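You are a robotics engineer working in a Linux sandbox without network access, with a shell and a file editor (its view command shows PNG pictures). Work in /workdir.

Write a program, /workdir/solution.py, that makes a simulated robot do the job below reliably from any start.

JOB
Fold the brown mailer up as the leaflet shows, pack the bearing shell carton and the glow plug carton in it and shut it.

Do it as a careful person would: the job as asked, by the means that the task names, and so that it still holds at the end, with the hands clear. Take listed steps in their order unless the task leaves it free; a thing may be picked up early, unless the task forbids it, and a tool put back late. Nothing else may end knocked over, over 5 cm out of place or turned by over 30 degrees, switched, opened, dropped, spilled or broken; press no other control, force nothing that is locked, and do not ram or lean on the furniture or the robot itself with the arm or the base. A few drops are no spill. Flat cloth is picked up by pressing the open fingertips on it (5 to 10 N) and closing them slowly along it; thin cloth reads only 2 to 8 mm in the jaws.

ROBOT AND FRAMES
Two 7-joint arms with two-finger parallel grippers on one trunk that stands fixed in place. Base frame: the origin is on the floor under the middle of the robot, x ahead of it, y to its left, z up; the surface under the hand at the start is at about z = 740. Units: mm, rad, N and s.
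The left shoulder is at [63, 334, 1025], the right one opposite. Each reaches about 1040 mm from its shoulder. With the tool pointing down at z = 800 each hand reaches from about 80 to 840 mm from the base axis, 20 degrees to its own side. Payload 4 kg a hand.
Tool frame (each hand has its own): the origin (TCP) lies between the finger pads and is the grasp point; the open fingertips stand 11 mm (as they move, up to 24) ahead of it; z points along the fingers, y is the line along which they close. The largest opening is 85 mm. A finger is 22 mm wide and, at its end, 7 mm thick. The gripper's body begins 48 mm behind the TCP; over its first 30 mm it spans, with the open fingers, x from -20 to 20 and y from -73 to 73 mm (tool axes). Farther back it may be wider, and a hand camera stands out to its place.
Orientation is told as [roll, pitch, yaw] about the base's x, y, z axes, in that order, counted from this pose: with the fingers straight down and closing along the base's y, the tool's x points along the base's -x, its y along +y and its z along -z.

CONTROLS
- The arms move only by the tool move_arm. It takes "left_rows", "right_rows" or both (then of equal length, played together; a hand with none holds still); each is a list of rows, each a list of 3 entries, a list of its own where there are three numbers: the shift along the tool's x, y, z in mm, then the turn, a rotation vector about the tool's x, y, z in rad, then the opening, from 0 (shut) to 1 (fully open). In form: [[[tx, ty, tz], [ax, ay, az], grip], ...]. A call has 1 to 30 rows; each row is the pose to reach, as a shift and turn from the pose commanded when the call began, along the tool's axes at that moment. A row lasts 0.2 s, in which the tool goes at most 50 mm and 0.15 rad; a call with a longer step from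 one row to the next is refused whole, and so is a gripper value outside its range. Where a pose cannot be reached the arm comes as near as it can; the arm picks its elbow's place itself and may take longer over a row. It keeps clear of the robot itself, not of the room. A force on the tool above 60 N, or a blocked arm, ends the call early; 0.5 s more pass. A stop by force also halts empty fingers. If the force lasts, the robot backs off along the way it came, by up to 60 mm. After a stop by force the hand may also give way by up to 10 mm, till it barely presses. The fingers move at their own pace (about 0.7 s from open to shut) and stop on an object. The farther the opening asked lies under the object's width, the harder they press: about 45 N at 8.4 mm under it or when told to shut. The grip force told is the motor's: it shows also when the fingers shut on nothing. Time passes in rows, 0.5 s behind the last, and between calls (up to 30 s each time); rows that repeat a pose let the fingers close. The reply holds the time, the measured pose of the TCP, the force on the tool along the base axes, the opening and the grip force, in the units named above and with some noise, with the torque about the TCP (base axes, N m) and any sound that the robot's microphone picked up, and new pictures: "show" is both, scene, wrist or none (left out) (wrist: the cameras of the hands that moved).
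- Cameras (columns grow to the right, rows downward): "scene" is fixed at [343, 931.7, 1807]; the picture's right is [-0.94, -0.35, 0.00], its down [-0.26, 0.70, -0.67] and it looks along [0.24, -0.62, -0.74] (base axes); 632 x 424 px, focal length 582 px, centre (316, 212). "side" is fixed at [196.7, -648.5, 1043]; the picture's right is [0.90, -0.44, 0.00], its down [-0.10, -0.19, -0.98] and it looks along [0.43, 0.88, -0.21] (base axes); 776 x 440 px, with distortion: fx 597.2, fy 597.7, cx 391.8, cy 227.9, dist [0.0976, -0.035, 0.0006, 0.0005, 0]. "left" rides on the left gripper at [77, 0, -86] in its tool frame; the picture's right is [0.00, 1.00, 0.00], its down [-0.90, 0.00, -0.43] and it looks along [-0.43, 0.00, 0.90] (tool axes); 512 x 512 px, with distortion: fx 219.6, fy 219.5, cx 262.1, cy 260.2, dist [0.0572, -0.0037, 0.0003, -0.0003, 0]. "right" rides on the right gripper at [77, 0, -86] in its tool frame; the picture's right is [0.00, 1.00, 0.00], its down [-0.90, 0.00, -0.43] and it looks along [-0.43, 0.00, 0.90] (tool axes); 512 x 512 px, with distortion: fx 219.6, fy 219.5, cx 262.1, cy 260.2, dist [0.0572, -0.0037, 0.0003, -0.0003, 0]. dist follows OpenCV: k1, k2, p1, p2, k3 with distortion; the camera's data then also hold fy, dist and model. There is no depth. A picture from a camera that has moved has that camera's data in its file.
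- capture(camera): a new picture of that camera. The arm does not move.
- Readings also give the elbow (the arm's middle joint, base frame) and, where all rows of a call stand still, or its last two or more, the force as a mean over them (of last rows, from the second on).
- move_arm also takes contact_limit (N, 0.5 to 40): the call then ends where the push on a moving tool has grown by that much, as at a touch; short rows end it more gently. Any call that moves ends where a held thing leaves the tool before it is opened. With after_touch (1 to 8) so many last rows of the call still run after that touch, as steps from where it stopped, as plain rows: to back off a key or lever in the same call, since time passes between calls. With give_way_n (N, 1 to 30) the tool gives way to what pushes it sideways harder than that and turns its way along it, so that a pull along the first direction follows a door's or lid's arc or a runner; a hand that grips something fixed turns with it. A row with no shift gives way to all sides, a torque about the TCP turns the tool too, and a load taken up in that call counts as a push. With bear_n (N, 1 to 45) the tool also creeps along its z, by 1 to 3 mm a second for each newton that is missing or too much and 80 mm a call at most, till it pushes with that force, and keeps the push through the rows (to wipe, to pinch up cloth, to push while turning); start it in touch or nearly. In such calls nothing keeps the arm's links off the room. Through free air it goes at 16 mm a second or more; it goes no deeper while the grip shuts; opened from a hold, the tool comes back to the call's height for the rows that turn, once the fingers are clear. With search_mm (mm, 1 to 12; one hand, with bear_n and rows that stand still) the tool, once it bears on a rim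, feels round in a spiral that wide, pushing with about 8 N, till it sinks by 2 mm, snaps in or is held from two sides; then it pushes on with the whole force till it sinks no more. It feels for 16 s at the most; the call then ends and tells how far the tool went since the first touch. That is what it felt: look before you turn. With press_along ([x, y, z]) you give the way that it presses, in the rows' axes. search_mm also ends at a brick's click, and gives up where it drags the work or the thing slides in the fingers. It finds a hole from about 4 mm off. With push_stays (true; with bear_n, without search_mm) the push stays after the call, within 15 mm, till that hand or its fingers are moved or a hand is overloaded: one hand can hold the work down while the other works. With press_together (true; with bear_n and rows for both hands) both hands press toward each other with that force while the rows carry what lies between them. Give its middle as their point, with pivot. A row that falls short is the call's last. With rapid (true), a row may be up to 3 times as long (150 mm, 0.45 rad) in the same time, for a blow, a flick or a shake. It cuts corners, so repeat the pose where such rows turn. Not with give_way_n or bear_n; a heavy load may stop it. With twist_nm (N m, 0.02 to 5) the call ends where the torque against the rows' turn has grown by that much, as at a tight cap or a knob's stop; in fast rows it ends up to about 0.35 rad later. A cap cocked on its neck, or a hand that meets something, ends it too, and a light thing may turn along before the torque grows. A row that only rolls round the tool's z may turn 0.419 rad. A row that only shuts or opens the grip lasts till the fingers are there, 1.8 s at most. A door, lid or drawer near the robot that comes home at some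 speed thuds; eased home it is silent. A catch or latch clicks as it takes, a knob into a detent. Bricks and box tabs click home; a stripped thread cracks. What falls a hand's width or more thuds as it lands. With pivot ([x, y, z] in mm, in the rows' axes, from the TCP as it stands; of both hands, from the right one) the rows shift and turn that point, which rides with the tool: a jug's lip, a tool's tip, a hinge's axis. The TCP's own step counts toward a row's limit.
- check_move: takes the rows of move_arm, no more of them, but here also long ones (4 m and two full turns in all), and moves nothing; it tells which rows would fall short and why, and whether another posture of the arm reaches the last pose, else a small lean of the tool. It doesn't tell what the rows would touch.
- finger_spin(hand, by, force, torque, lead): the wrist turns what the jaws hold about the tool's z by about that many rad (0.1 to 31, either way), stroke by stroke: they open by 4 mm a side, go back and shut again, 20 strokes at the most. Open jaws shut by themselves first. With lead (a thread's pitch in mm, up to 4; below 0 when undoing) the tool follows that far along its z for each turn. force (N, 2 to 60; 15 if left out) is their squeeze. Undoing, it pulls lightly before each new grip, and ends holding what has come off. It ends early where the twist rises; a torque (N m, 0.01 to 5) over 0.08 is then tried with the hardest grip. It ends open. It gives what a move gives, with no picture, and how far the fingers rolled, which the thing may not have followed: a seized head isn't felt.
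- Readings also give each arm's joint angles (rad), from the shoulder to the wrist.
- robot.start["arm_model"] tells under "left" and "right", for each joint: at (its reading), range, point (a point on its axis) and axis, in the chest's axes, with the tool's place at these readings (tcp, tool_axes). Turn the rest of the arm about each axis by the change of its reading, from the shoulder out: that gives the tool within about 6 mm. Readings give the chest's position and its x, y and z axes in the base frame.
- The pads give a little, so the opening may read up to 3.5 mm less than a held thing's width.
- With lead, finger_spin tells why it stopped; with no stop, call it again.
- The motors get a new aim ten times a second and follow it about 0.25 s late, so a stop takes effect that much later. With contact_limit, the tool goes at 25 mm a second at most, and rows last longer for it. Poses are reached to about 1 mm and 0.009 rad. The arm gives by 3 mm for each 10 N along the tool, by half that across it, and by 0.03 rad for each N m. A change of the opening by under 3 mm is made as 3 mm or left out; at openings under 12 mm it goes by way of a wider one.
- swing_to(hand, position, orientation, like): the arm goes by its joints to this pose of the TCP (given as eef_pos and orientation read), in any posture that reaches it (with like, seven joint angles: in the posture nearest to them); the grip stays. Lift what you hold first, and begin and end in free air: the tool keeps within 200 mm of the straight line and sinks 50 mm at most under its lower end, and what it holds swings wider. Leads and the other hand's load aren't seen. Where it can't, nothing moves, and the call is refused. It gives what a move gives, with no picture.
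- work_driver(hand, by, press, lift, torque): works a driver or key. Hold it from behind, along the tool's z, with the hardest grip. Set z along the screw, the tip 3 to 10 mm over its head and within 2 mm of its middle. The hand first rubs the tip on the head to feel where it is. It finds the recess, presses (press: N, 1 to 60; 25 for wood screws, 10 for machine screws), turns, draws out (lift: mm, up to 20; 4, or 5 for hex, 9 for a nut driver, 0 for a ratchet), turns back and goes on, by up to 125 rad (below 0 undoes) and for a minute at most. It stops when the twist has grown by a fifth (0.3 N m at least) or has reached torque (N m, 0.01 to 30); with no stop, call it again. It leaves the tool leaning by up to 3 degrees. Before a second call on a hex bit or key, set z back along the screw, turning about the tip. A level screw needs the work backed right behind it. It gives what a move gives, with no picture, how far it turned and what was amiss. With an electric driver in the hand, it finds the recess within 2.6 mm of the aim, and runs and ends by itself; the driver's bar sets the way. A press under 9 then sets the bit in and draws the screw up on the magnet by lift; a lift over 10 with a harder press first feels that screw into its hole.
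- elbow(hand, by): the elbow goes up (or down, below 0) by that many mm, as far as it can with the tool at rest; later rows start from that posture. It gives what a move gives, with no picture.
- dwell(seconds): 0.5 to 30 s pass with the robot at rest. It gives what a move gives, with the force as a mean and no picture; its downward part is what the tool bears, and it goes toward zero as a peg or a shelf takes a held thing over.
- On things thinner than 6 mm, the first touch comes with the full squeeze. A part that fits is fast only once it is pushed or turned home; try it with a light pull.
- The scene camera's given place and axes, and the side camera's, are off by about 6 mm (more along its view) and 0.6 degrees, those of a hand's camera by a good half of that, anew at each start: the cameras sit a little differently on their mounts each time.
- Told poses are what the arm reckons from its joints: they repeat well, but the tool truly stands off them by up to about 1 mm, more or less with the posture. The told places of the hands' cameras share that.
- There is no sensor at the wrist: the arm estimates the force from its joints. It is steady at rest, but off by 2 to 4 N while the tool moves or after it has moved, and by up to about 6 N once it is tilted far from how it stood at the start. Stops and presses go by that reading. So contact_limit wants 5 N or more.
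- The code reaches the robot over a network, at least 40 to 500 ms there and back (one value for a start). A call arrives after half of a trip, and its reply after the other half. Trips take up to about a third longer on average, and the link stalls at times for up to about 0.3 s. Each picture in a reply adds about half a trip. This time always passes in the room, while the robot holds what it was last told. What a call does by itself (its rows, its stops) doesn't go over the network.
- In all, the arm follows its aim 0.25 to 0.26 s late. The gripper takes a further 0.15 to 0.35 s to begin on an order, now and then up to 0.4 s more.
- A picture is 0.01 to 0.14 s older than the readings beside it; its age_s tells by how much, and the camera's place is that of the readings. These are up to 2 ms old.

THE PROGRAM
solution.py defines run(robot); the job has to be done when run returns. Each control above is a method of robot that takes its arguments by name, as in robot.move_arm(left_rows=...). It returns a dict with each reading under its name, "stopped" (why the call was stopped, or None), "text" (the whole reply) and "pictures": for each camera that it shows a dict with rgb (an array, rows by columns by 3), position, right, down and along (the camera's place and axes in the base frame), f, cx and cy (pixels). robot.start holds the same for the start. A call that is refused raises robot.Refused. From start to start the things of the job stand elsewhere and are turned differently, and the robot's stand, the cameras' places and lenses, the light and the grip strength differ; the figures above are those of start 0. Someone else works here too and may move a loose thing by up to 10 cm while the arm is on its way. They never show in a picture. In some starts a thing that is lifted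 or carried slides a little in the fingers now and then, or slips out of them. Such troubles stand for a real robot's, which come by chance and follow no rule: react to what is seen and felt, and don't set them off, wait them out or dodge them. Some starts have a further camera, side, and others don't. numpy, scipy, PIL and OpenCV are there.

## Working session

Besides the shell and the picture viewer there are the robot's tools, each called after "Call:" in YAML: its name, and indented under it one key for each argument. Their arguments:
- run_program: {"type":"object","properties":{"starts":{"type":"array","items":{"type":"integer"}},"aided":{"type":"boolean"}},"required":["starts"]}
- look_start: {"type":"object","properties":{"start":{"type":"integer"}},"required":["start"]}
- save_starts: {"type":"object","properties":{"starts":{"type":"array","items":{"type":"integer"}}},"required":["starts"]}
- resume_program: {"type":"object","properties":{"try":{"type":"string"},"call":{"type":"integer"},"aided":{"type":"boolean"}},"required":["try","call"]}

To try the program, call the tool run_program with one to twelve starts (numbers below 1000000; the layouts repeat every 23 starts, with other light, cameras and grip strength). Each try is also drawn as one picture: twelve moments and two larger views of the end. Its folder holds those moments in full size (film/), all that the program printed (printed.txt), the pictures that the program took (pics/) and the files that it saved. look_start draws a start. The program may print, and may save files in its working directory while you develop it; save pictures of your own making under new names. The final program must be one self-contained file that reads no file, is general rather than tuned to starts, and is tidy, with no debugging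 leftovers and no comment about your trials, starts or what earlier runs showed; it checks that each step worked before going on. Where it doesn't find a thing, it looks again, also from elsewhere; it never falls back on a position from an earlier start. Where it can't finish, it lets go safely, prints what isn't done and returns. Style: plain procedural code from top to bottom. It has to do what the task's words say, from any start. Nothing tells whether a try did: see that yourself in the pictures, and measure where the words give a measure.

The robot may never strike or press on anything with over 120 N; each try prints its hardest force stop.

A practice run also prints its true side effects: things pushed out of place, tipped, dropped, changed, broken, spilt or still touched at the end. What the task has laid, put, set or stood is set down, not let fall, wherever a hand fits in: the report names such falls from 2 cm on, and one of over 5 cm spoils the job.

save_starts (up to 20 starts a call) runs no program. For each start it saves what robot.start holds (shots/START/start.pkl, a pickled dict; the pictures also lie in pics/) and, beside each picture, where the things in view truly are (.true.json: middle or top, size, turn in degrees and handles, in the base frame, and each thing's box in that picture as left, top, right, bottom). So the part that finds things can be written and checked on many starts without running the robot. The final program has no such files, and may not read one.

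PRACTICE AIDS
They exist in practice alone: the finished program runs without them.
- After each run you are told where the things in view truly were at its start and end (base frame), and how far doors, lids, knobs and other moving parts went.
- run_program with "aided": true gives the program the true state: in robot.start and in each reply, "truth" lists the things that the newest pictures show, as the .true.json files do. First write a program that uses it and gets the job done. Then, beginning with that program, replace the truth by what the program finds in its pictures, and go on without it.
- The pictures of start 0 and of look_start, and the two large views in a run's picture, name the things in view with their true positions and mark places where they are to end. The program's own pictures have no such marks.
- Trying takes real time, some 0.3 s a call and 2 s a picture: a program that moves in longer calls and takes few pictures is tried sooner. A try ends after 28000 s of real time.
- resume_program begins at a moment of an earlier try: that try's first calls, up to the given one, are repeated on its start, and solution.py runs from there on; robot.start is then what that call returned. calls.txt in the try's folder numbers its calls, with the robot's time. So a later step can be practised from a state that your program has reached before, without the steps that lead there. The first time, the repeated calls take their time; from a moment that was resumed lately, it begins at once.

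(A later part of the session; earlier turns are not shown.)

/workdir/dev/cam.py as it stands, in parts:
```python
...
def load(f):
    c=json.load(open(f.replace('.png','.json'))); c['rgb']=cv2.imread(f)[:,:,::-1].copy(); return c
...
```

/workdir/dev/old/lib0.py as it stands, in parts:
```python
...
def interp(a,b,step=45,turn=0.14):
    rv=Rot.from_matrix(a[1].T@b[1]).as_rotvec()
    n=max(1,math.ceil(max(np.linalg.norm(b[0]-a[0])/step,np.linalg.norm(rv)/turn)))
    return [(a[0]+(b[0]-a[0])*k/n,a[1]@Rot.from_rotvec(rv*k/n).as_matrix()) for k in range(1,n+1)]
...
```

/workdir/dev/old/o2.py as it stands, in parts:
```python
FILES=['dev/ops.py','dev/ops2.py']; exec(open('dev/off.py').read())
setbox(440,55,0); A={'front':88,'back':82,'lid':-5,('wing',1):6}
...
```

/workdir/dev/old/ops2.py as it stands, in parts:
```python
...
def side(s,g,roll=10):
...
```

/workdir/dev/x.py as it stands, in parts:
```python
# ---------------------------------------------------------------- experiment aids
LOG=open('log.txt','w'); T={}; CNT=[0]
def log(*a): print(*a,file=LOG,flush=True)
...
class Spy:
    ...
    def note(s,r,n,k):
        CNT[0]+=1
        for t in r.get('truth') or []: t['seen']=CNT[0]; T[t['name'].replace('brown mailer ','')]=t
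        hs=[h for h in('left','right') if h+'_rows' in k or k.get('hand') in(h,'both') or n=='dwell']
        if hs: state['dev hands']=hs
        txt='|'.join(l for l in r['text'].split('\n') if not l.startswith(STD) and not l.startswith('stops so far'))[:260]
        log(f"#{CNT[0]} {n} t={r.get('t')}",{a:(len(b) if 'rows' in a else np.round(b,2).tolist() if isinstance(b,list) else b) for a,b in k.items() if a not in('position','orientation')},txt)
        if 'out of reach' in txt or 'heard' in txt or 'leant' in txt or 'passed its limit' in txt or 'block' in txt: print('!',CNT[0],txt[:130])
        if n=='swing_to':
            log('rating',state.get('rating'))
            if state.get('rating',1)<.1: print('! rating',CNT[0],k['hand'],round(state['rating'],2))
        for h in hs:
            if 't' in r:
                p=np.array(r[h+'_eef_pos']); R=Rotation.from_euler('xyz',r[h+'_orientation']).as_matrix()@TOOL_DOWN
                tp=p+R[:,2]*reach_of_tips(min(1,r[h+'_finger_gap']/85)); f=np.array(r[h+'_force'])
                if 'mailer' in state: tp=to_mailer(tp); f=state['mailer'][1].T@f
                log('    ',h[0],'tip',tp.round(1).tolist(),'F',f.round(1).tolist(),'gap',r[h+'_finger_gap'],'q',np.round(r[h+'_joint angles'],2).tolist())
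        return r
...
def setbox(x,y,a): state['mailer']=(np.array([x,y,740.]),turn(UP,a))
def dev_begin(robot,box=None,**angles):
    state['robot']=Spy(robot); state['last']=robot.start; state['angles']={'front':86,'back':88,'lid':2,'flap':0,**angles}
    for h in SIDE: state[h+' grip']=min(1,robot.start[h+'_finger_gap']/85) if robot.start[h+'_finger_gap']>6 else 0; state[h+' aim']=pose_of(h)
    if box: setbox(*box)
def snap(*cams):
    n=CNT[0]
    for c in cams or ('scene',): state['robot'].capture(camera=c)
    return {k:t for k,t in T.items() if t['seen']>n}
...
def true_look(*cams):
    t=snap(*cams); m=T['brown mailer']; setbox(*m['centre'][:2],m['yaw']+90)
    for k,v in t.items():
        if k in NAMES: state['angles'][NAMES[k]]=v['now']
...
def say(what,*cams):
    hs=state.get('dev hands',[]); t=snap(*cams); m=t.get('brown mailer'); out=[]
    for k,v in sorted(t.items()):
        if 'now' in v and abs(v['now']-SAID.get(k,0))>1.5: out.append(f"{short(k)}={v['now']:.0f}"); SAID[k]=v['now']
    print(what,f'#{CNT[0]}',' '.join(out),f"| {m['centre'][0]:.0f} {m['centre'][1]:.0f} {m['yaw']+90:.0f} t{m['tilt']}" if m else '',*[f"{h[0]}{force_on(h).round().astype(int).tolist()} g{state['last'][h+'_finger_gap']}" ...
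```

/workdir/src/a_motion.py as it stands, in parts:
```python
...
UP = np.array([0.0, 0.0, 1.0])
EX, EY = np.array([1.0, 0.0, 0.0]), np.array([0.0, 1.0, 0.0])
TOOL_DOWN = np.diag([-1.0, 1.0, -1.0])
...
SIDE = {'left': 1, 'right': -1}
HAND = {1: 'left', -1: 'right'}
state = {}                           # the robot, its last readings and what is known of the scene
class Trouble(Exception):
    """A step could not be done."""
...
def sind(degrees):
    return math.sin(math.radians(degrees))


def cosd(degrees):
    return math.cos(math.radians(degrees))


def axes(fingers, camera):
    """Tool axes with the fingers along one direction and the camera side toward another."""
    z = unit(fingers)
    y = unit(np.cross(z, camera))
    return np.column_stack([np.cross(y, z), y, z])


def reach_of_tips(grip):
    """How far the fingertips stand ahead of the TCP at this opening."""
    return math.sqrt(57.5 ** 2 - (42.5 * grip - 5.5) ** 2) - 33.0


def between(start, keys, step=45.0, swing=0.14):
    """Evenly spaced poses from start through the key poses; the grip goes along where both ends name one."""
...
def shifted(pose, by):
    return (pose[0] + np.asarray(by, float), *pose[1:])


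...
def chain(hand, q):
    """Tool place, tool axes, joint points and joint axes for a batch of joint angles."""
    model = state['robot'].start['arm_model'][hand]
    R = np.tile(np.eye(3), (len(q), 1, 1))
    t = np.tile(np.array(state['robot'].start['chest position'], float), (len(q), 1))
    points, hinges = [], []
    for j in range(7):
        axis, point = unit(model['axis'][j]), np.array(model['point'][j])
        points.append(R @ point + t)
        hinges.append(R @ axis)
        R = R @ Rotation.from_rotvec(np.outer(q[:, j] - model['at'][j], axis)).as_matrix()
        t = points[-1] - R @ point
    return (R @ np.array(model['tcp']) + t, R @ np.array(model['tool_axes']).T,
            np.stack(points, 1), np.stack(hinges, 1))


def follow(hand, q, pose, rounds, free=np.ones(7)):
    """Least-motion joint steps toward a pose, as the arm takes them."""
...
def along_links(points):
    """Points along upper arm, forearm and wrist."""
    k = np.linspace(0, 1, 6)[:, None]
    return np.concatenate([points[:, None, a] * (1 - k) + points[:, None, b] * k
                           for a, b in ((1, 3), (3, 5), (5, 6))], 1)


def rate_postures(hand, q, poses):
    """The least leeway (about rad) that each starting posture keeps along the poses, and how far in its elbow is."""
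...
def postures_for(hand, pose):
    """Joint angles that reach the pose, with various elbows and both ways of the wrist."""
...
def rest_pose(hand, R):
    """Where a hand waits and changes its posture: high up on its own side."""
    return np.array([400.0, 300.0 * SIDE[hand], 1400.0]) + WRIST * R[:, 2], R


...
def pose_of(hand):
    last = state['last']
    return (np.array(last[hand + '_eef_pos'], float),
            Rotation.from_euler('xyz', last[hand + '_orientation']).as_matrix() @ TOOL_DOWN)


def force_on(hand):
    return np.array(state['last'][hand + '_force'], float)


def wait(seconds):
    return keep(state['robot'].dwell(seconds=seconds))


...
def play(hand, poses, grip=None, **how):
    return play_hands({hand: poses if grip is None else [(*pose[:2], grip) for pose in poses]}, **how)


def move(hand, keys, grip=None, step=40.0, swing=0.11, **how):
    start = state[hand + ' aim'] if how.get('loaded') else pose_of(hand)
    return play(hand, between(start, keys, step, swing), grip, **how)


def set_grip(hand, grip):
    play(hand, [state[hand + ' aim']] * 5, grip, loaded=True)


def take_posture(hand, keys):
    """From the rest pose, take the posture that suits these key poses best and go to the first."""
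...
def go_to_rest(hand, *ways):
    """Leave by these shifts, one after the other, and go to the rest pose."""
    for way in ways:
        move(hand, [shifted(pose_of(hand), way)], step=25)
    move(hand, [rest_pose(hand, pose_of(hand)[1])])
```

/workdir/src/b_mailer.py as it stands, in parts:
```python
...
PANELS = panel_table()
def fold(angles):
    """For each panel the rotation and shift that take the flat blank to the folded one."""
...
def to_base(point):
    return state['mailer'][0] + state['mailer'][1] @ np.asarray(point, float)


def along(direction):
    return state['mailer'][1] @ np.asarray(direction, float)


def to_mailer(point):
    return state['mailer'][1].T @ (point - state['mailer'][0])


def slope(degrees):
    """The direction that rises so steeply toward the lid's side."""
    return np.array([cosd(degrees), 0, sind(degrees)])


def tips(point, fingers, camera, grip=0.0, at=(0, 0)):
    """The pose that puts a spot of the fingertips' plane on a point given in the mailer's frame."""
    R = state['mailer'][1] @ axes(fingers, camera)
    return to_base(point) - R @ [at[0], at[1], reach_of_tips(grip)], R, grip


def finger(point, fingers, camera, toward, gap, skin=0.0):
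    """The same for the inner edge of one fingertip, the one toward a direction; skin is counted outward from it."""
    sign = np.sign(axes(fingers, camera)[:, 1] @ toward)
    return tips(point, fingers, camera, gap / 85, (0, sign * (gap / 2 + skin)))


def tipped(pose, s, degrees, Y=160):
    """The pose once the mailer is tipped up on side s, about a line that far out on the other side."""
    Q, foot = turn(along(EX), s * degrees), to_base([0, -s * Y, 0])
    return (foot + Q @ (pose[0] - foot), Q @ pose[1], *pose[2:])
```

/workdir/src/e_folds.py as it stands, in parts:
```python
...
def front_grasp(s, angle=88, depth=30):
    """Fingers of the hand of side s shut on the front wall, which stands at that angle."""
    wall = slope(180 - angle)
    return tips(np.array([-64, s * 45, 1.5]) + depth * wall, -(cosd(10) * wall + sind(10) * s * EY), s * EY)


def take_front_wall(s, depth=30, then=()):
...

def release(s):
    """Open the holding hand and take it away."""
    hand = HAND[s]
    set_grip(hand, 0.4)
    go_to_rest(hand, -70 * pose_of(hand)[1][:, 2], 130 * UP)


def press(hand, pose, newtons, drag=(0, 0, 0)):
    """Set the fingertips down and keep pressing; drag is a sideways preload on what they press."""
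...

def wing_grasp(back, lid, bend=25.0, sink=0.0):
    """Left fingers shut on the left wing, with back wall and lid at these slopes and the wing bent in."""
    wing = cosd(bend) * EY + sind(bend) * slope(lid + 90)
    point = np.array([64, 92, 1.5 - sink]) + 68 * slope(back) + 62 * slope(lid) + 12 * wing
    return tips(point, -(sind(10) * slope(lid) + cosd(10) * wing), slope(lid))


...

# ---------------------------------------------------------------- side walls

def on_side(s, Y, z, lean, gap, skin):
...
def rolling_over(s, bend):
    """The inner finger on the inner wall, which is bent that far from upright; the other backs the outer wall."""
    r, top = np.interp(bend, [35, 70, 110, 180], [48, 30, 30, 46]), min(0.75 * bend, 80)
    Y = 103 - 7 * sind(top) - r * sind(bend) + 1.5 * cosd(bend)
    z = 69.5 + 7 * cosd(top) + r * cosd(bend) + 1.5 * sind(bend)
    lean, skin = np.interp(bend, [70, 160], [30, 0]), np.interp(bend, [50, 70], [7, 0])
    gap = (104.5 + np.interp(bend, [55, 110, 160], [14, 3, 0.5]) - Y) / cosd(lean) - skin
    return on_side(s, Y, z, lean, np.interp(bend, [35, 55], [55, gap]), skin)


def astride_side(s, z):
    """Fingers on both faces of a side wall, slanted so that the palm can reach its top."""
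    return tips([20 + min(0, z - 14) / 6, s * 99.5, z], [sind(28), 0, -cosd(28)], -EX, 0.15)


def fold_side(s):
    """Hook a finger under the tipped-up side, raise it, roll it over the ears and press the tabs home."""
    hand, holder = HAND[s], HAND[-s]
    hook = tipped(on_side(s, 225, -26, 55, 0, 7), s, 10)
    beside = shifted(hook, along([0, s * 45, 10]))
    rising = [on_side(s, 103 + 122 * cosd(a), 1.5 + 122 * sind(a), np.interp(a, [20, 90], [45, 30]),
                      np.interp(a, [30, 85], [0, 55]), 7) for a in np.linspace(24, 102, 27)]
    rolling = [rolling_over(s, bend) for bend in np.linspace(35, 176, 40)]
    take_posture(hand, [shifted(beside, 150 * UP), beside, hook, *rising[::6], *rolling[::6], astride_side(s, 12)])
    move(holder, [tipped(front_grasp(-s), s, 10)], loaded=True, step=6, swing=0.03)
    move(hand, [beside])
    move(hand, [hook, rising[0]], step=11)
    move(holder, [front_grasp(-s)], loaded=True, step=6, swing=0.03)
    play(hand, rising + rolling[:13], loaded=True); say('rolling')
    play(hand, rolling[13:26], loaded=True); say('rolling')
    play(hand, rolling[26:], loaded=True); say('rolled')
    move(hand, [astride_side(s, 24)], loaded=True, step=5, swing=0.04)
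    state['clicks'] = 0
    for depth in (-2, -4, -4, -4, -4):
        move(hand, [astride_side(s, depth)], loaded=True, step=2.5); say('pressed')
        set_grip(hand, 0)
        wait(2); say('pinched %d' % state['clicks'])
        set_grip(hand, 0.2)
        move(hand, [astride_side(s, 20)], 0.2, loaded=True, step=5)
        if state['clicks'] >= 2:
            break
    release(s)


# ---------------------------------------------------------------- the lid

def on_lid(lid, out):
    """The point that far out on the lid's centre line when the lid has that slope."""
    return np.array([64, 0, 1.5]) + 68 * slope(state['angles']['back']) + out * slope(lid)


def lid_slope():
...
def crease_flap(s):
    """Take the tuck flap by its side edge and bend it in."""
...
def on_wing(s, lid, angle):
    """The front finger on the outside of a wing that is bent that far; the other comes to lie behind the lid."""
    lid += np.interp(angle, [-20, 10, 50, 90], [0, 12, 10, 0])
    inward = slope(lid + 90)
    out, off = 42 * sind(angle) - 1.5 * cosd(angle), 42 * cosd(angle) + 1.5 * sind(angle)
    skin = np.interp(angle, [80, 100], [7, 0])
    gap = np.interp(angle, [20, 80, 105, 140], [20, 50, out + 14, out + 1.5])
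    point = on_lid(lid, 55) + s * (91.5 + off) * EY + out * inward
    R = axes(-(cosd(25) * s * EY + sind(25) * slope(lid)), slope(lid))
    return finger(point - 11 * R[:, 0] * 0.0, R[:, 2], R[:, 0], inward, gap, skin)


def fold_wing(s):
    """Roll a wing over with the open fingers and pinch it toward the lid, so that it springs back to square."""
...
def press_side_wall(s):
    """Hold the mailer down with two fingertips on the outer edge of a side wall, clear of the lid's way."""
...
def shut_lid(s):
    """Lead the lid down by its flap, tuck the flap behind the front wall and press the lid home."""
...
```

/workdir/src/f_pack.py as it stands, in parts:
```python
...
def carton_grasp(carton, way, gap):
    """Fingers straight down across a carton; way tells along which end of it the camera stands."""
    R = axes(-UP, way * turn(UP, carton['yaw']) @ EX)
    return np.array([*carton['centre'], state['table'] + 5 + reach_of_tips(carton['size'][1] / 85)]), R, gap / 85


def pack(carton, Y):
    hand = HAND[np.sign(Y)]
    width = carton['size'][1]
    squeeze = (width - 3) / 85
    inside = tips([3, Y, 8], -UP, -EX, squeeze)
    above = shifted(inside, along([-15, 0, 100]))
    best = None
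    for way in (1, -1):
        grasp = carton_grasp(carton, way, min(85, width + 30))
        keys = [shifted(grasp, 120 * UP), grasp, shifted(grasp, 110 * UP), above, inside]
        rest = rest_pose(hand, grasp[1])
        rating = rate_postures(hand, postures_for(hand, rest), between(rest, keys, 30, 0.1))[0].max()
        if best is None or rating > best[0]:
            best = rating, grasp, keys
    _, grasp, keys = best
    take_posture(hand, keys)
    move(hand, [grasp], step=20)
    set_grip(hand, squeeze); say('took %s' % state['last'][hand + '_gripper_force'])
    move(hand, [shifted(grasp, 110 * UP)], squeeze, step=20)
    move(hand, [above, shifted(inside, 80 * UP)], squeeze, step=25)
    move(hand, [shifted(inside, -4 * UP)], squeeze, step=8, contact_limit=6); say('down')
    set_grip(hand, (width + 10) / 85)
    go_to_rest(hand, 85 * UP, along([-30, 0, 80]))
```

View /workdir/pics/a.png

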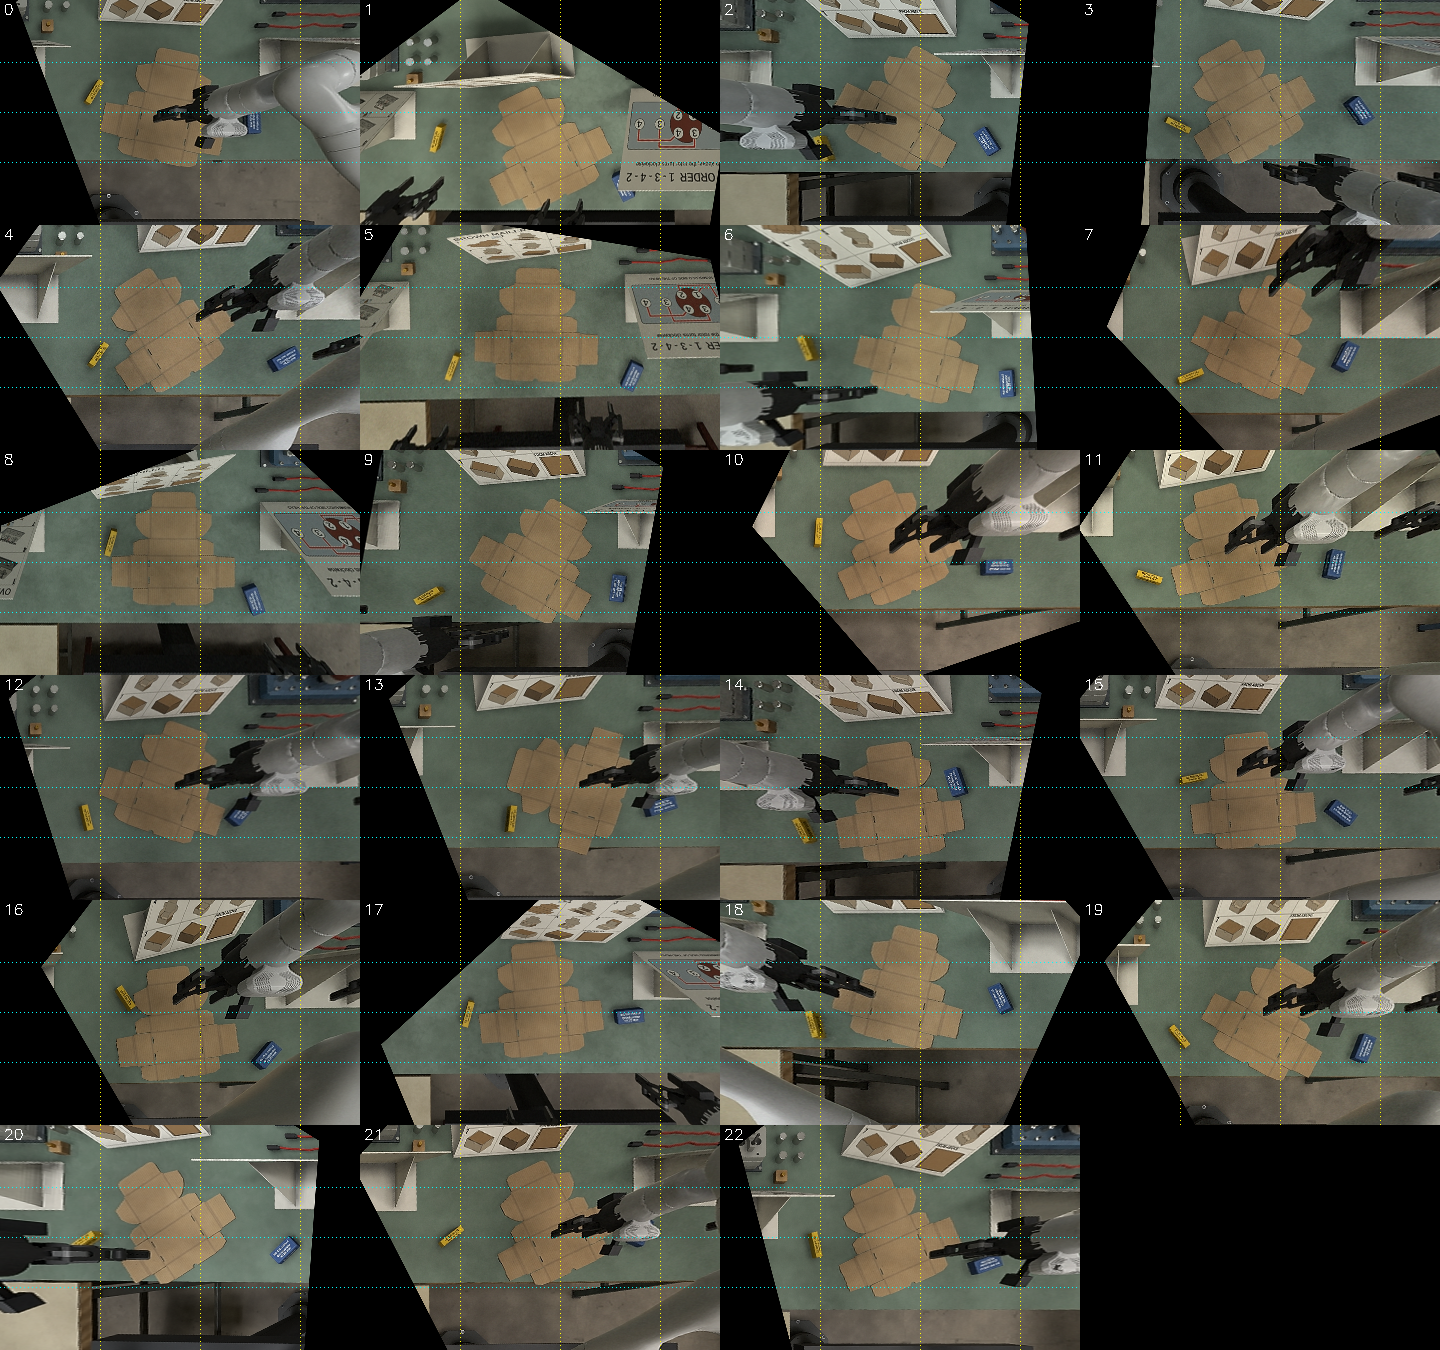

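```bash
cd /workdir && python - <<'E'
s=open('src/f_pack.py').read()
s=s[:s.index('def pack(')]+'''def round_the_lid(grasp, inside, s):
    """The way from a grasp to above the mailer: low over the table, round the upright lid and in from the side."""
    X, Y, z = to_mailer(grasp[0]) + [0, 0, 25]
    Y = s * max(s * Y, 270)
    high = to_mailer(inside[0])[2] + 90
    return [shifted(grasp, 25 * UP), (to_base([X, Y, z]), grasp[1]), (to_base([-15, Y, z]), grasp[1]),
            (to_base([-15, s * 270, z]), inside[1]), (to_base([-15, s * 210, high]), inside[1]),
            shifted(inside, along([-15, 0, 90])), shifted(inside, 75 * UP)]


def pack(carton, Y):
    s = np.sign(Y)
    hand, width = HAND[s], carton['size'][1]
    squeeze = (width - 4) / 85
    inside = tips([3, Y, 8], -UP, -EX, squeeze)
    best = None
    for way in (1, -1):
        grasp = carton_grasp(carton, way, min(85, width + 30))
        keys = [shifted(grasp, 280 * UP), grasp, *round_the_lid(grasp, inside, s), inside]
        rest = rest_pose(hand, grasp[1])
        rating = rate_postures(hand, postures_for(hand, rest), between(rest, keys, 30, 0.1))[0].max()
        if best is None or rating > best[0]:
            best = rating, grasp, keys
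    _, grasp, keys = best
    take_posture(hand, keys)
    move(hand, [shifted(grasp, 60 * UP)])
    move(hand, [grasp], step=20)
    set_grip(hand, squeeze); say('took %s' % state['last'][hand + '_gripper_force'])
    move(hand, keys[2:-1], squeeze, step=25)
    move(hand, [shifted(inside, -4 * UP)], squeeze, step=8, contact_limit=6); say('down')
    set_grip(hand, (width + 10) / 85)
    go_to_rest(hand, 85 * UP, along([-40, 0, 180]))
'''
open('src/f_pack.py','w').write(s)
s=open('src/e_folds.py').read()
s=s.replace('''    point = on_lid(lid, 55) + s * (91.5 + off) * EY + out * inward
    R = axes(-(cosd(25) * s * EY + sind(25) * slope(lid)), slope(lid))
    return finger(point - 11 * R[:, 0] * 0.0, R[:, 2], R[:, 0], inward, gap, skin)''','''    point = on_lid(lid, 55) + s * (91.5 + off + 4.6 * np.interp(angle, [60, 100], [0, 1])) * EY + out * inward
    return finger(point, -(cosd(25) * s * EY + sind(25) * slope(lid)), slope(lid), inward, gap, skin)''')
open('src/e_folds.py','w').write(s)
E
cat > dev/e2.py <<'E'
def carton(n):
    snap(); t=T[n]; return dict(centre=t['centre'][:2],yaw=t['yaw'],size=t['size'])
def run(robot):
    dev_begin(robot); state['table']=740; true_look()
    pack(carton('bearing shell carton'),-28); true_look()
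    pack(carton('glow plug carton'),45); say('packed'); true_look()
    take_front_wall(1,38); say('held'); true_look()
    crease_flap(-1); say('flap'); true_look()
    fold_wing(-1); say('wing')
    release(1); true_look(); take_front_wall(-1,38); true_look()
    fold_wing(1); say('wing'); release(-1); true_look()
    press_side_wall(-1); say('pressed'); true_look()
    shut_lid(1); go_to_rest('right',25*UP,along([0,-40,100])); say('end')
E
./mk dev/e2.py; sed -n 199,202p runs/039_start14/calls.txt
```

```text
ok
199 463.2 s move_arm
200 463.2 s capture
201 463.3 s capture
202 463.4 s capture
```

Call:
resume_program:
  try: "039_start14"
  call: 199
  aided: true

```text
start 14: the program ran to its end; ended at 784 s after 150 calls; force stops 1, the hardest at 61 N; side effects: none; picture: runs/040_start14/film.png
truly, at the start (base frame, mm): brown mailer middle [458.0, 59.0, 741.0], turned -81.0 degrees; bearing shell carton middle [620.0, -166.0, 750.0], turned -162.0 degrees; brown mailer inside top [462.0, 60.0, 743.0], turned -81.0 degrees; glow plug carton middle [434.0, 416.0, 751.0], turned 26.0 degrees; brown mailer right inner wall middle [490.0, -150.0, 741.0], turned to 0.0 degrees (shut 90.0, open 0.0); brown mailer right wall top middle [484.0, -114.0, 741.0], turned to 0.0 degrees (shut 90.0, open 0.0); brown mailer right outer wall middle [479.0, -77.0, 741.0], turned to 0.0 degrees (shut 90.0, open 0.0); brown mailer right back ear middle [573.0, -54.0, 741.0], turned to 0.0 degrees (shut 90.0, open 0.0); brown mailer right front ear middle [382.0, -83.0, 741.0], turned to -0.0 degrees (shut 90.0, open 0.0); brown mailer left inner wall middle [427.0, 268.0, 741.0], turned to 0.0 degrees (shut 90.0, open 0.0); brown mailer left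 wall top middle [432.0, 232.0, 741.0], turned to 0.0 degrees (shut 90.0, open 0.0); brown mailer left outer wall middle [438.0, 195.0, 741.0], turned to 0.0 degrees (shut 90.0, open 0.0); brown mailer left back ear middle [535.0, 201.0, 741.0], turned to 0.0 degrees (shut 90.0, open 0.0); brown mailer right lid wing middle [669.0, -28.0, 741.0], turned to 0.0 degrees (shut 90.0, open 0.0); brown mailer left front ear middle [344.0, 172.0, 741.0], turned to -0.0 degrees (shut 90.0, open 0.0); brown mailer back wall middle [556.0, 74.0, 741.0], turned to -0.0 degrees (shut 90.0, open 0.0)
truly, at the end (base frame, mm): brown mailer middle [456.0, 77.0, 741.0], turned -89.0 degrees; bearing shell carton middle [459.0, 48.0, 753.0], turned 1.0 degrees; brown mailer inside top [460.0, 77.0, 743.0], turned -89.0 degrees; glow plug carton middle [458.0, 122.0, 754.0], turned 1.0 degrees; brown mailer left wall top middle [454.0, 178.0, 810.0], turned to 85.9 degrees (shut 90.0, open 0.0); brown mailer right lid wing middle [457.0, -40.0, 807.0], turned to 5.6 degrees (shut 90.0, open 0.0); brown mailer left lid wing middle [454.0, 168.0, 784.0], turned to 94.1 degrees (shut 90.0, open 0.0); brown mailer left outer wall middle [454.0, 181.0, 776.0], turned to 89.6 degrees (shut 90.0, open 0.0); brown mailer left inner wall middle [454.0, 174.0, 776.0], turned to 93.5 degrees (shut 90.0, open 0.0); brown mailer left back ear middle [489.0, 178.0, 774.0], turned to 89.6 degrees (shut 90.0, open 0.0); brown mailer right inner wall middle [458.0, -74.0, 779.0], turned to 84.5 degrees (shut 90.0, open 0.0); brown mailer left front ear middle [418.0, 177.0, 775.0], turned to 89.6 degrees (shut 90.0, open 0.0); brown mailer lid middle [456.0, 77.0, 810.0], turned to 88.9 degrees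 (shut 90.0, open 0.0); brown mailer right wall top middle [459.0, -96.0, 753.0], turned to 44.0 degrees (shut 90.0, open 0.0); brown mailer right front ear middle [422.0, -27.0, 775.0], turned to 82.3 degrees (shut 90.0, open 0.0); brown mailer right back ear middle [493.0, -27.0, 774.0], turned to 79.3 degrees (shut 90.0, open 0.0)
truly, parts that move: brown mailer right inner wall turns from 90 (shut) to 0 (open) degrees: 0 at the start, 0 to 121.3 on the way, 84.5 at the end; brown mailer right wall top turns from 90 (shut) to 0 (open) degrees: 0 at the start, 0 to 68.2 on the way, 44 at the end; brown mailer right outer wall turns from 90 (shut) to 0 (open) degrees: 0 at the start, -0.9 to 90.4 on the way, 7.3 at the end; brown mailer right back ear turns from 90 (shut) to 0 (open) degrees: 0 at the start, -11.4 to 145.2 on the way, 79.3 at the end; brown mailer right front ear turns from 90 (shut) to 0 (open) degrees: -0 at the start, -11.3 to 141.6 on the way, 82.3 at the end; brown mailer left inner wall turns from 90 (shut) to 0 (open) degrees: 0 at the start, 0 to 117.6 on the way, 93.5 at the end; brown mailer left wall top turns from 90 (shut) to 0 (open) degrees: 0 at the start, 0 to 86.2 on the way, 85.9 at the end; brown mailer left outer wall turns from 90 (shut) to 0 (open) degrees: 0 at the start, 0 to 90.4 on the way, 89.6 at the end
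took 19.0 #8 bw=88 fw=88 llw=-4 rbe=85 rfe=85 riw=72 row=49 rwt=38 | 445 54 0 t0 r[0, 0, 0] g51.8
down #12 lbe=90 lfe=90 liw=93 low=90 row=45 | 445 54 0 t0 r[-2, 0, 0] g51.8
took 14.1 #24 lwt=86 riw=70 rwt=37 | 445 54 0 t0 l[0, -1, 2] g23.7
down #27  | 445 54 0 t0 l[1, -1, 3] g23.7
packed #32  | 445 57 0 t0 l[0, 1, 0] g33.9
held #39  | 445 57 0 t0 l[1, 0, 2] g2.9
took flap #46  | 445 57 0 t0 r[0, -1, 0] g2.9
bent #49 tf=101 | 445 57 0 t0 l[2, 0, 0] g2.9 r[-1, 1, 7] g2.9
flap #55  | 445 57 0 t0 r[0, 0, 0] g33.9
wing #62 rlw=9 | 442 56 -1 t1 r[3, -3, 0] g22.7
wing #64 fw=91 l=12 rbe=88 riw=79 rlw=27 rwt=42 | 444 59 0 t3 r[1, -5, 1] g46.7
wing #66 l=6 rlw=72 | 447 61 2 t2 r[1, -5, -1] g51.5
wing #68 fw=89 l=3 rlw=82 | 450 66 5 t1 r[1, -10, 1] g28.8
held #70  | 450 66 5 t1 l[1, 7, 5] g3.8 r[1, -10, 1] g28.8
wing #75 bw=91 tf=58 | 445 57 0 t0 r[0, 0, 0] g51.8
wing #92 llw=23 rlw=46 | 443 57 1 t0 l[3, 2, 2] g22.4
wing #94 llw=67 | 445 56 0 t1 l[1, 6, 0] g45.4
wing #96 llw=112 | 445 56 -1 t0 l[0, 3, 1] g49.9
wing #98 llw=160 | 444 56 -1 t0 l[0, 3, 1] g16.3
held #100  | 444 56 -1 t0 l[1, 3, 1] g16.6 r[-1, -3, 1] g3.2
wing #105  | 445 57 0 t0 l[0, 2, 0] g52.5
pressed #120 bw=89 rbe=83 rfe=83 riw=67 row=30 rwt=59 | 450 69 5 t0 r[-5, -5, 29] g84.5
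lead #127 llw=94 l=13 row=26 tf=72 | 450 70 5 t0 l[2, 1, 4] g60.8
lead #129 l=24 rwt=61 tf=77 | 450 70 5 t0 l[3, 2, 4] g60.5
lead #131 l=36 tf=81 | 450 70 5 t0 l[2, 2, 5] g60.8
lead #133 l=41 rlw=39 row=25 tf=96 | 450 70 5 t0 l[-1, 0, 6] g60.8
lead #135 bw=91 fw=90 l=48 rbe=85 rlw=35 row=23 rwt=62 tf=111 | 450 70 5 t0 l[0, 0, 6] g55.0
lead #137 l=65 rbe=81 riw=100 rlw=21 row=7 rwt=55 tf=105 | 457 75 2 t0 l[-1, 2, 2] g58.2
off #139 row=4 | 457 76 2 t0 l[2, 2, 2] g80.3
home #141 fw=89 l=89 rbe=79 riw=104 rlw=6 row=1 tf=91 | 457 76 2 t0 l[1, 0, 6] g81.3
free #144  | 457 76 2 t0 l[0, 0, 1] g80.3
end #150 riw=84 rwt=44 | 456 77 1 t0 r[0, 1, -1] g85.1
```

```bash
cd /workdir
python - <<'E'
s=open('src/e_folds.py').read()
# front wall
s=s.replace('''def wing_grasp(back''','''def behind_front_wall(angle):
    """Shut fingers against the outside of the front wall, which is bent that far."""
    wall, lean = slope(180 - angle), min(20, 5 + (angle - 90) / 2)
    point = np.array([-64, -25, 1.5]) + np.interp(angle, [90, 100], [50, 45]) * wall + 1.5 * slope(270 - angle)
    return tips(point, [sind(lean), 0, -cosd(lean)], -EX, 0, (-11, 0))


def before_front_edge(X, z):
    return tips([X, -25, z], -UP, -EX, 0, (-11, 0))


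def lift_front_edge(angle):
    """Push against the cut edge of the front wall, toward its crease, and take the edge up by friction."""
    start = before_front_edge(-72 - 68 * cosd(angle), 0)
    move('right', [shifted(start, 10 * UP)])
    move('right', [shifted(start, -8 * UP)], step=5, contact_limit=6)
    push = 20 - force_on('right') @ along(EX)
    if not move('right', [shifted(pose_of('right'), along([16, 0, 0.5]))], step=3, contact_limit=7):
        raise Trouble('the front edge was not met')
    R = start[1]
    play('right', [pose_of('right')] * 4, bear_n=push, press_along=(R.T @ along(slope(-angle))).tolist())
    for low in np.arange(angle, 50, 10):
        p = pose_of('right')[0] - 68 * along(slope(180 - low))
        arc = np.linspace(low, low + 10, 8 if low == angle else 4)[1:]
        play('right', [(p + 68 * along(slope(180 - a)), R) for a in arc],
             bear_n=push, press_along=(R.T @ along(slope(-low - 10))).tolist())


def fold_front_wall():
    """The left hand pins the base; the right lifts the wall and bends it so far that it springs back upright."""
    angle = max(0, state['angles']['front'])
    pin = tips([36, -10, 3], [-sind(16), 0, -cosd(16)], EX, 1.0, (11, 0))
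    sweep = [before_front_edge(-100, 56), before_front_edge(-80, 56),
             *map(behind_front_wall, [90, *np.linspace(100, 143, 6)])]
    start = before_front_edge(-72 - 68 * cosd(angle), 0)
    take_posture('left', [shifted(pin, 200 * UP), pin])
    press('left', pin, 40, -11 * EX)
    take_posture('right', [shifted(start, 200 * UP), start, *sweep])
    if angle < 55:
        lift_front_edge(angle)
    else:
        move('right', [before_front_edge(-125, 56)])
    move('right', sweep, step=8)
    wait(6)
    move('right', [*sweep[-2:2:-1], before_front_edge(-100, 50)], step=10)
    go_to_rest('right', 150 * UP)
    go_to_rest('left', 25 * UP, 200 * UP)


def bring_to(place):
    """The right hand draws the blank by its front wall to the place where both hands can work on it."""
    found = state['mailer']
    state['mailer'] = place
    hold = front_grasp(-1, 86)
    later = [hold, tipped(hold, 1, 11), hold, front_grasp(-1, 70)]
    state['mailer'] = found
    take_front_wall(-1, then=later)
    move('right', [hold], loaded=True, step=10, swing=0.04)
    state['mailer'] = place


def wing_grasp(back''',1)
s=s.replace('''# ---------------------------------------------------------------- side walls
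''','''def nudge_back_wall(s):
    """Push the back wall upright, so that its ears lie low enough for the side to roll over them."""
    hand = HAND[s]
    start, end = (tips([X, s * 85, 52], [-0.4, -s * 0.6, -0.7], s * EY) for X in (105, 72))
    take_posture(hand, [shifted(start, along([0, s * 110, 130])), start, end])
    move(hand, [start])
    move(hand, [end], step=6, contact_limit=8); say('nudged')
    move(hand, [start], step=6)
    go_to_rest(hand, along([0, s * 110, 130]))


# ---------------------------------------------------------------- side walls
''')
s=s.replace("np.interp(bend, [35, 70, 110, 180], [48, 30, 30, 46]), min(0.75 * bend, 80)","np.interp(bend, [35, 70, 90, 125, 180], [48, 36, 36, 46, 43]), min(0.75 * bend, 70)")
a=s.index("    play(hand, rising + rolling[:13]"); b=s.index("    release(s)\n\n\n# ---------------------------------------------------------------- the lid")
s=s[:a]+'''    state['clicks'] = 0
    play(hand, rising + rolling[:13], loaded=True); say('rolling')
    play(hand, rolling[13:26], loaded=True); say('rolling')
    play(hand, rolling[26:], loaded=True); say('rolled')
    if state['last'][hand + '_finger_gap'] > 16:
        move(hand, [shifted(rolling[-1], 8 * UP)], loaded=True, step=3); say('eased')
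    insist(hand, astride_side(s, 26), step=5, swing=0.04)
    for _ in range(6):
        locked = state['clicks'] >= 2
        insist(hand, astride_side(s, -3), step=2.5); say('pressed')
        if not locked:
            set_grip(hand, 0)
            wait(1); say('pinched %d' % state['clicks'])
            set_grip(hand, 0.15)
        wait(2); say('loose %d' % state['clicks'])
        insist(hand, astride_side(s, 20), step=5)
        if locked:
            break
'''+s[b:]
s=s.replace('''def fold_side(s):''','''def insist(hand, pose, **how):
    """Go on to a pose even where card giving way between the fingers is taken for a lost load."""
    for _ in range(4):
        if not move(hand, [pose], loaded=True, **how) or 'left the tool' not in state['last']['stopped']:
            return


def fold_side(s):''')
open('src/e_folds.py','w').write(s)

s=open('src/f_pack.py').read()
s=s[:s.index('def round_the_lid(')]+'''def pick_up(hand, carton, way_on):
    """Take a carton with a light grip; way_on gives the poses that follow a grasp. Returns these."""
    width, best = carton['size'][1], None
    for way in (1, -1):
        grasp = carton_grasp(carton, way, min(85, width + 28))
        keys = [shifted(grasp, 280 * UP), grasp, *way_on(grasp)]
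        rest = rest_pose(hand, grasp[1])
        rating = rate_postures(hand, postures_for(hand, rest), between(rest, keys, 30, 0.1))[0].max()
        rating = min(rating, 0.25) - 0.05 * grasp[1][0, 0]
        if best is None or rating > best[0]:
            best = rating, keys
    keys = best[1]
    take_posture(hand, keys)
    move(hand, [shifted(keys[1], 60 * UP)])
    move(hand, keys[1:2], step=20)
    set_grip(hand, (width - 4) / 85); say('took %s' % state['last'][hand + '_gripper_force'])
    return [pose[:2] for pose in keys[2:]]


def set_down(hand, carton, keys):
    move(hand, keys[:-1], step=25)
    move(hand, [shifted(keys[-1], -4 * UP)], step=8, contact_limit=6); say('down')
    set_grip(hand, (carton['size'][1] + 10) / 85)


def set_aside(s, carton, spot):
    def way_on(grasp):
        end = np.array([*spot, grasp[0][2]]), grasp[1]
        return [shifted(grasp, 25 * UP), shifted(end, 25 * UP), end]

    set_down(HAND[s], carton, pick_up(HAND[s], carton, way_on))
    go_to_rest(HAND[s], 60 * UP, 200 * UP)


def pack(s, carton, Y):
    """Carry a carton low over the table, round the upright lid and in from the side."""
    inside = tips([3, Y, 8], -UP, -EX, carton['size'][1] / 85)

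    def way_on(grasp):
        X, out, z = to_mailer(grasp[0]) + [0, 0, 25]
        out, high = s * max(s * out, 270), to_mailer(inside[0])[2] + 90
        return [shifted(grasp, 25 * UP), (to_base([X, out, z]), grasp[1]), (to_base([-15, out, z]), grasp[1]),
                (to_base([-15, s * 270, z]), inside[1]), (to_base([-15, s * 210, high]), inside[1]),
                shifted(inside, along([-15, 0, 90])), shifted(inside, 75 * UP), inside]

    set_down(HAND[s], carton, pick_up(HAND[s], carton, way_on))
    go_to_rest(HAND[s], 85 * UP, along([-40, 0, 180]))
'''
open('src/f_pack.py','w').write(s)
E
cat > dev/off.py <<'E'
# offline planner harness: a fake robot that only follows the arm's joints
import pickle,sys,glob,json
src=''.join(open(f).read() for f in sorted(glob.glob('/workdir/src/[a-y]_*.py')))+open('/workdir/dev/x.py').read().replace("open('log.txt','w')","open('/dev/null','w')")
exec(src)
exec(open('/workdir/dev/clear.py').read())
def say(*a): pass
def truth(n):
    T={}
    for f in glob.glob(f'/workdir/shots/{n}/pics/*.true.json'):
        for t in json.load(open(f))['things']: T[t['name']]=t
    return T
def why(hand,q):
    low,high=np.array(state['robot'].start['arm_model'][hand]['range']).T
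    pts=chain(hand,q)[2]; links=along_links(pts)
    other=HAND[-SIDE[hand]]; ol=along_links(chain(other,np.array([state['last'][other+'_joint angles']]))[2])[0]
    m=np.minimum(q-low,high-q).min(0); d={f'q{j+1}':m[j] for j in range(7)}
    d['sing']=np.abs(q[:,5]).min()+.15; d['apart']=(np.linalg.norm(links[:,:,None]-ol,axis=3).min()-110)/200
    d['elbow']=(pts[:,3,2].min()-980)/200; d['mast']=(np.hypot(links[...,0]+20,links[...,1]).min()-100)/200
    return d
class Fake:
    def __init__(s,n):
        s.start=pickle.load(open(f'/workdir/shots/{n}/start.pkl','rb')); s.r=dict(s.start); s.r['stopped']=None; s.r['text']=''; s.worst={}
    def put(s,h,pose,q):
        s.r[h+'_eef_pos']=pose[0]; s.r[h+'_orientation']=Rotation.from_matrix(pose[1]@TOOL_DOWN).as_euler('xyz'); s.r[h+'_joint angles']=q
    def swing_to(s,hand,position,orientation,like):
        s.put(hand,(np.array(position),Rotation.from_euler('xyz',orientation).as_matrix()@TOOL_DOWN),np.array(like)); return s.r
    def dwell(s,**k): return s.r
    def move_arm(s,**k):
        s.r['stopped']=None
        for h in SIDE:
            if h+'_rows' not in k: continue
            p,R=pose_of(h); q=np.array([s.r[h+'_joint angles']]); tr=[]; err=0
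            for t,a,g in k[h+'_rows']:
                pose=(p+R@t,R@Rotation.from_rotvec(a).as_matrix()); q,e,_=follow(h,q,pose,4); tr.append(q[0]); err=max(err,e[0])
            s.put(h,pose,q[0]); s.r[h+'_finger_gap']=max(3,85*g); d=why(h,np.array(tr)); d['miss']=.5-err/3
            for a,b in d.items(): s.worst[h[0]+a]=min(s.worst.get(h[0]+a,9),b)
        if 'contact_limit' in k: s.r['stopped']='touch'
        return s.r
def load_start(n):
    state.clear(); state['robot']=f=Fake(n); state['last']=f.r; state['table']=740; state['angles']={'front':0,'back':0,'lid':0,'flap':0}
    for h in SIDE: state[h+' grip']=1; state[h+' aim']=pose_of(h)
    for h in SIDE:
        r=rest_pose(h,axes(-UP,EX)); q=postures_for(h,r); f.put(h,r,q[np.abs(q[:,2]+.6*SIDE[h]).argmin()])
def rep(name,f,*a):
    w=state['robot'].worst; w.clear(); f(*a); k=min(w,key=w.get)
    return f'{name}:{w[k]:.2f}'+(f'({k})' if w[k]<.15 else '')
EDGE={1:210,6:310,14:310,15:310,16:310,18:460,3:410,10:410,11:410,20:410,21:410,17:410}
E
git -C /workdir status >/dev/null 2>&1; python - <<'E'
s='''def boxpts(x,y,d,st=4):
    g=[np.linspace(a,b,max(2,int(abs(b-a)/st)+1)) for a,b in (x,y,d)]
    P=np.stack(np.meshgrid(*g),-1).reshape(-1,3); e=sum((P[:,i]==g[i][0])|(P[:,i]==g[i][-1]) for i in range(3)); return P[e>0]
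def gripper(grip):
    w=42.5*grip; tip=reach_of_tips(grip); out={}
    for s in (1,-1):
        P=np.vstack([boxpts((-11,11),(w,w+np.interp(d,[0,38,54],[7,13,25])),(tip-d-2,tip-d),3) for d in range(0,38,2)]); P[:,1]*=s; out['pad%+d'%s]=P
        K=[]
        for d in range(38,100,3):
            z=tip-d; o=np.interp(z,[-76,-65+25*grip,tip-54,tip-38],[61+12*grip,61+12*grip,min(73,w+25),w+13]); 
            K.append(boxpts((-20,20) if d>50 else (-13,13),(w if z>-48 else 0,o),(z-1,z)))
        P=np.vstack(K); P[:,1]*=s; out['knuckle%+d'%s]=P
    a=np.linspace(0,6.3,60); out['body']=np.vstack([np.c_[45*np.cos(a),45*np.sin(a),a*0+z] for z in range(-80,-300,-5)]+[np.c_[30*np.cos(a),30*np.sin(a),a*0-78]])
    out['box']=boxpts((-52,-20),(-25,25),(-150,-80)); out['cam']=boxpts((45,97),(-17,17),(-118,-72)); out['module']=boxpts((30,75),(-48,48),(-190,-150))
    return out
def clear(pose,angles,grip=None,skip=(),lim=12):
    grip=pose[2] if len(pose)>2 else grip or 0; pl=fold(angles); res=[]
    for part,P in gripper(grip).items():
        Q=(P@pose[1].T+pose[0]-state['mailer'][0])@state['mailer'][1]
        if Q[:,2].min()<(24 if 'pad' not in part else 2): res.append((Q[:,2].min(),part,'table'))
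        for name,(par,pt,ax,ol) in PANELS.items():
            R,t=pl[name]; L=(Q-t)@R; L=L[np.abs(L[:,2]-1.5)<lim+2]
            if not len(L): continue
            o=np.array(ol,float); a=o; b=np.roll(o,-1,0); e=b-a; v=L[:,None,:2]-a
            tt=np.clip((v*e).sum(2)/(e*e).sum(1),0,1); dd=np.linalg.norm(v-tt[...,None]*e,axis=2).min(1)
            cr=((a[:,1]>L[:,None,1])!=(b[:,1]>L[:,None,1]))&(L[:,None,0]<a[:,0]+(L[:,None,1]-a[:,1])*e[:,0]/(e[:,1]+1e-9))
            dd[cr.sum(1)%2==1]=0; d=np.hypot(dd,np.maximum(0,np.abs(L[:,2]-1.5)-1.5)).min()
            if d<lim: res.append((d,part,name if isinstance(name,str) else name[0]+'%+d'%name[1]))
    return ' '.join(f'{p}/{n}={d:.0f}' for d,p,n in sorted(res,key=lambda r:r[0]) if not any(k in n for k in skip))
'''
open('/workdir/dev/clear.py','w').write(s)
E
cat > dev/o1.py <<'E'
exec(open('dev/off.py').read())
from multiprocessing import Pool
def one(a):
    x0,y0=a; load_start(14); setbox(x0,y0,0); state['angles'].update(front=86); o=[]
    o.append(rep('hold',bring_to,state['mailer'])); o.append(rep('back',fold_back_wall)); state['angles'].update(back=80)
    o+=[rep('be',fold_ear,1,1),rep('fe',fold_ear,-1,1),rep('rel',release,-1),rep('take',take_front_wall,1),rep('be',fold_ear,1,-1),rep('fe',fold_ear,-1,-1),rep('nudge',nudge_back_wall,-1),rep('side',fold_side,-1)]
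    release(1); take_front_wall(-1); o.append(rep('side',fold_side,1)); release(-1); state['angles'].update(back=89)
    take_front_wall(1,38); o+=[rep('flap',crease_flap,-1),rep('wing',fold_wing,-1)]; release(1); take_front_wall(-1,38); o.append(rep('wing',fold_wing,1)); release(-1); state['angles'].update(flap=58)
    o+=[rep('pin',press_side_wall,-1),rep('shut',shut_lid,1)]
    return f'{a} '+' '.join(k for k in o if float(k.split(':')[1][:5].strip('('))<.2)
for l in Pool().map(one,[(x,y) for x in (360,410,460,510,540) for y in (0,50)]): print(l)
E
nproc; time python dev/o1.py
```

```text
2
(360, 0) back:-0.04(lq6) be:-0.05(lq4) fe:-0.04(lq4) be:-0.05(rq4) fe:-0.04(rq4) side:-0.19(rq5) side:-0.19(lq5) flap:-0.08(rq4)
(360, 50) back:-0.06(lq6) be:-0.07(lq4) fe:-0.01(lq4) take:0.14(lq4) be:0.01(rq4) fe:-0.04(rq4) side:-1.32(rmiss) side:-0.19(lq5) flap:-0.11(rq4)
(410, 0) back:-0.07(lq6) be:0.11(lq4) fe:0.12(lq4) be:0.11(rq4) fe:0.12(rq4) side:-0.24(rq5) side:-0.24(lq5) flap:0.08(rq4)
(410, 50) back:0.06(lelbow) be:0.09(lq4) fe:0.15(lq4) be:0.15 fe:0.12(rq4) side:-0.29(rq5) side:-0.25(lq5) flap:0.05(rq4)
(460, 0) back:0.11(lq7) side:0.14(rmast) side:0.14(lmast)
(460, 50) hold:0.19 back:0.10(lq7) rel:0.19 side:-0.17(rmast) side:0.15
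(510, 0) back:0.15 side:-0.09(rmast) side:-0.09(lmast)
(510, 50) back:0.15(lq7) side:-0.04(rmast) side:0.17
(540, 0) back:-2.24(lmiss) nudge:-0.03(rq6) side:0.09(rmast) side:0.09(lmast)
(540, 50) back:-7.72(lmiss) nudge:0.06(rq6) side:0.15(rmast) side:0.17
real	0m29.588s
user	0m51.788s
sys	0m0.200s
```

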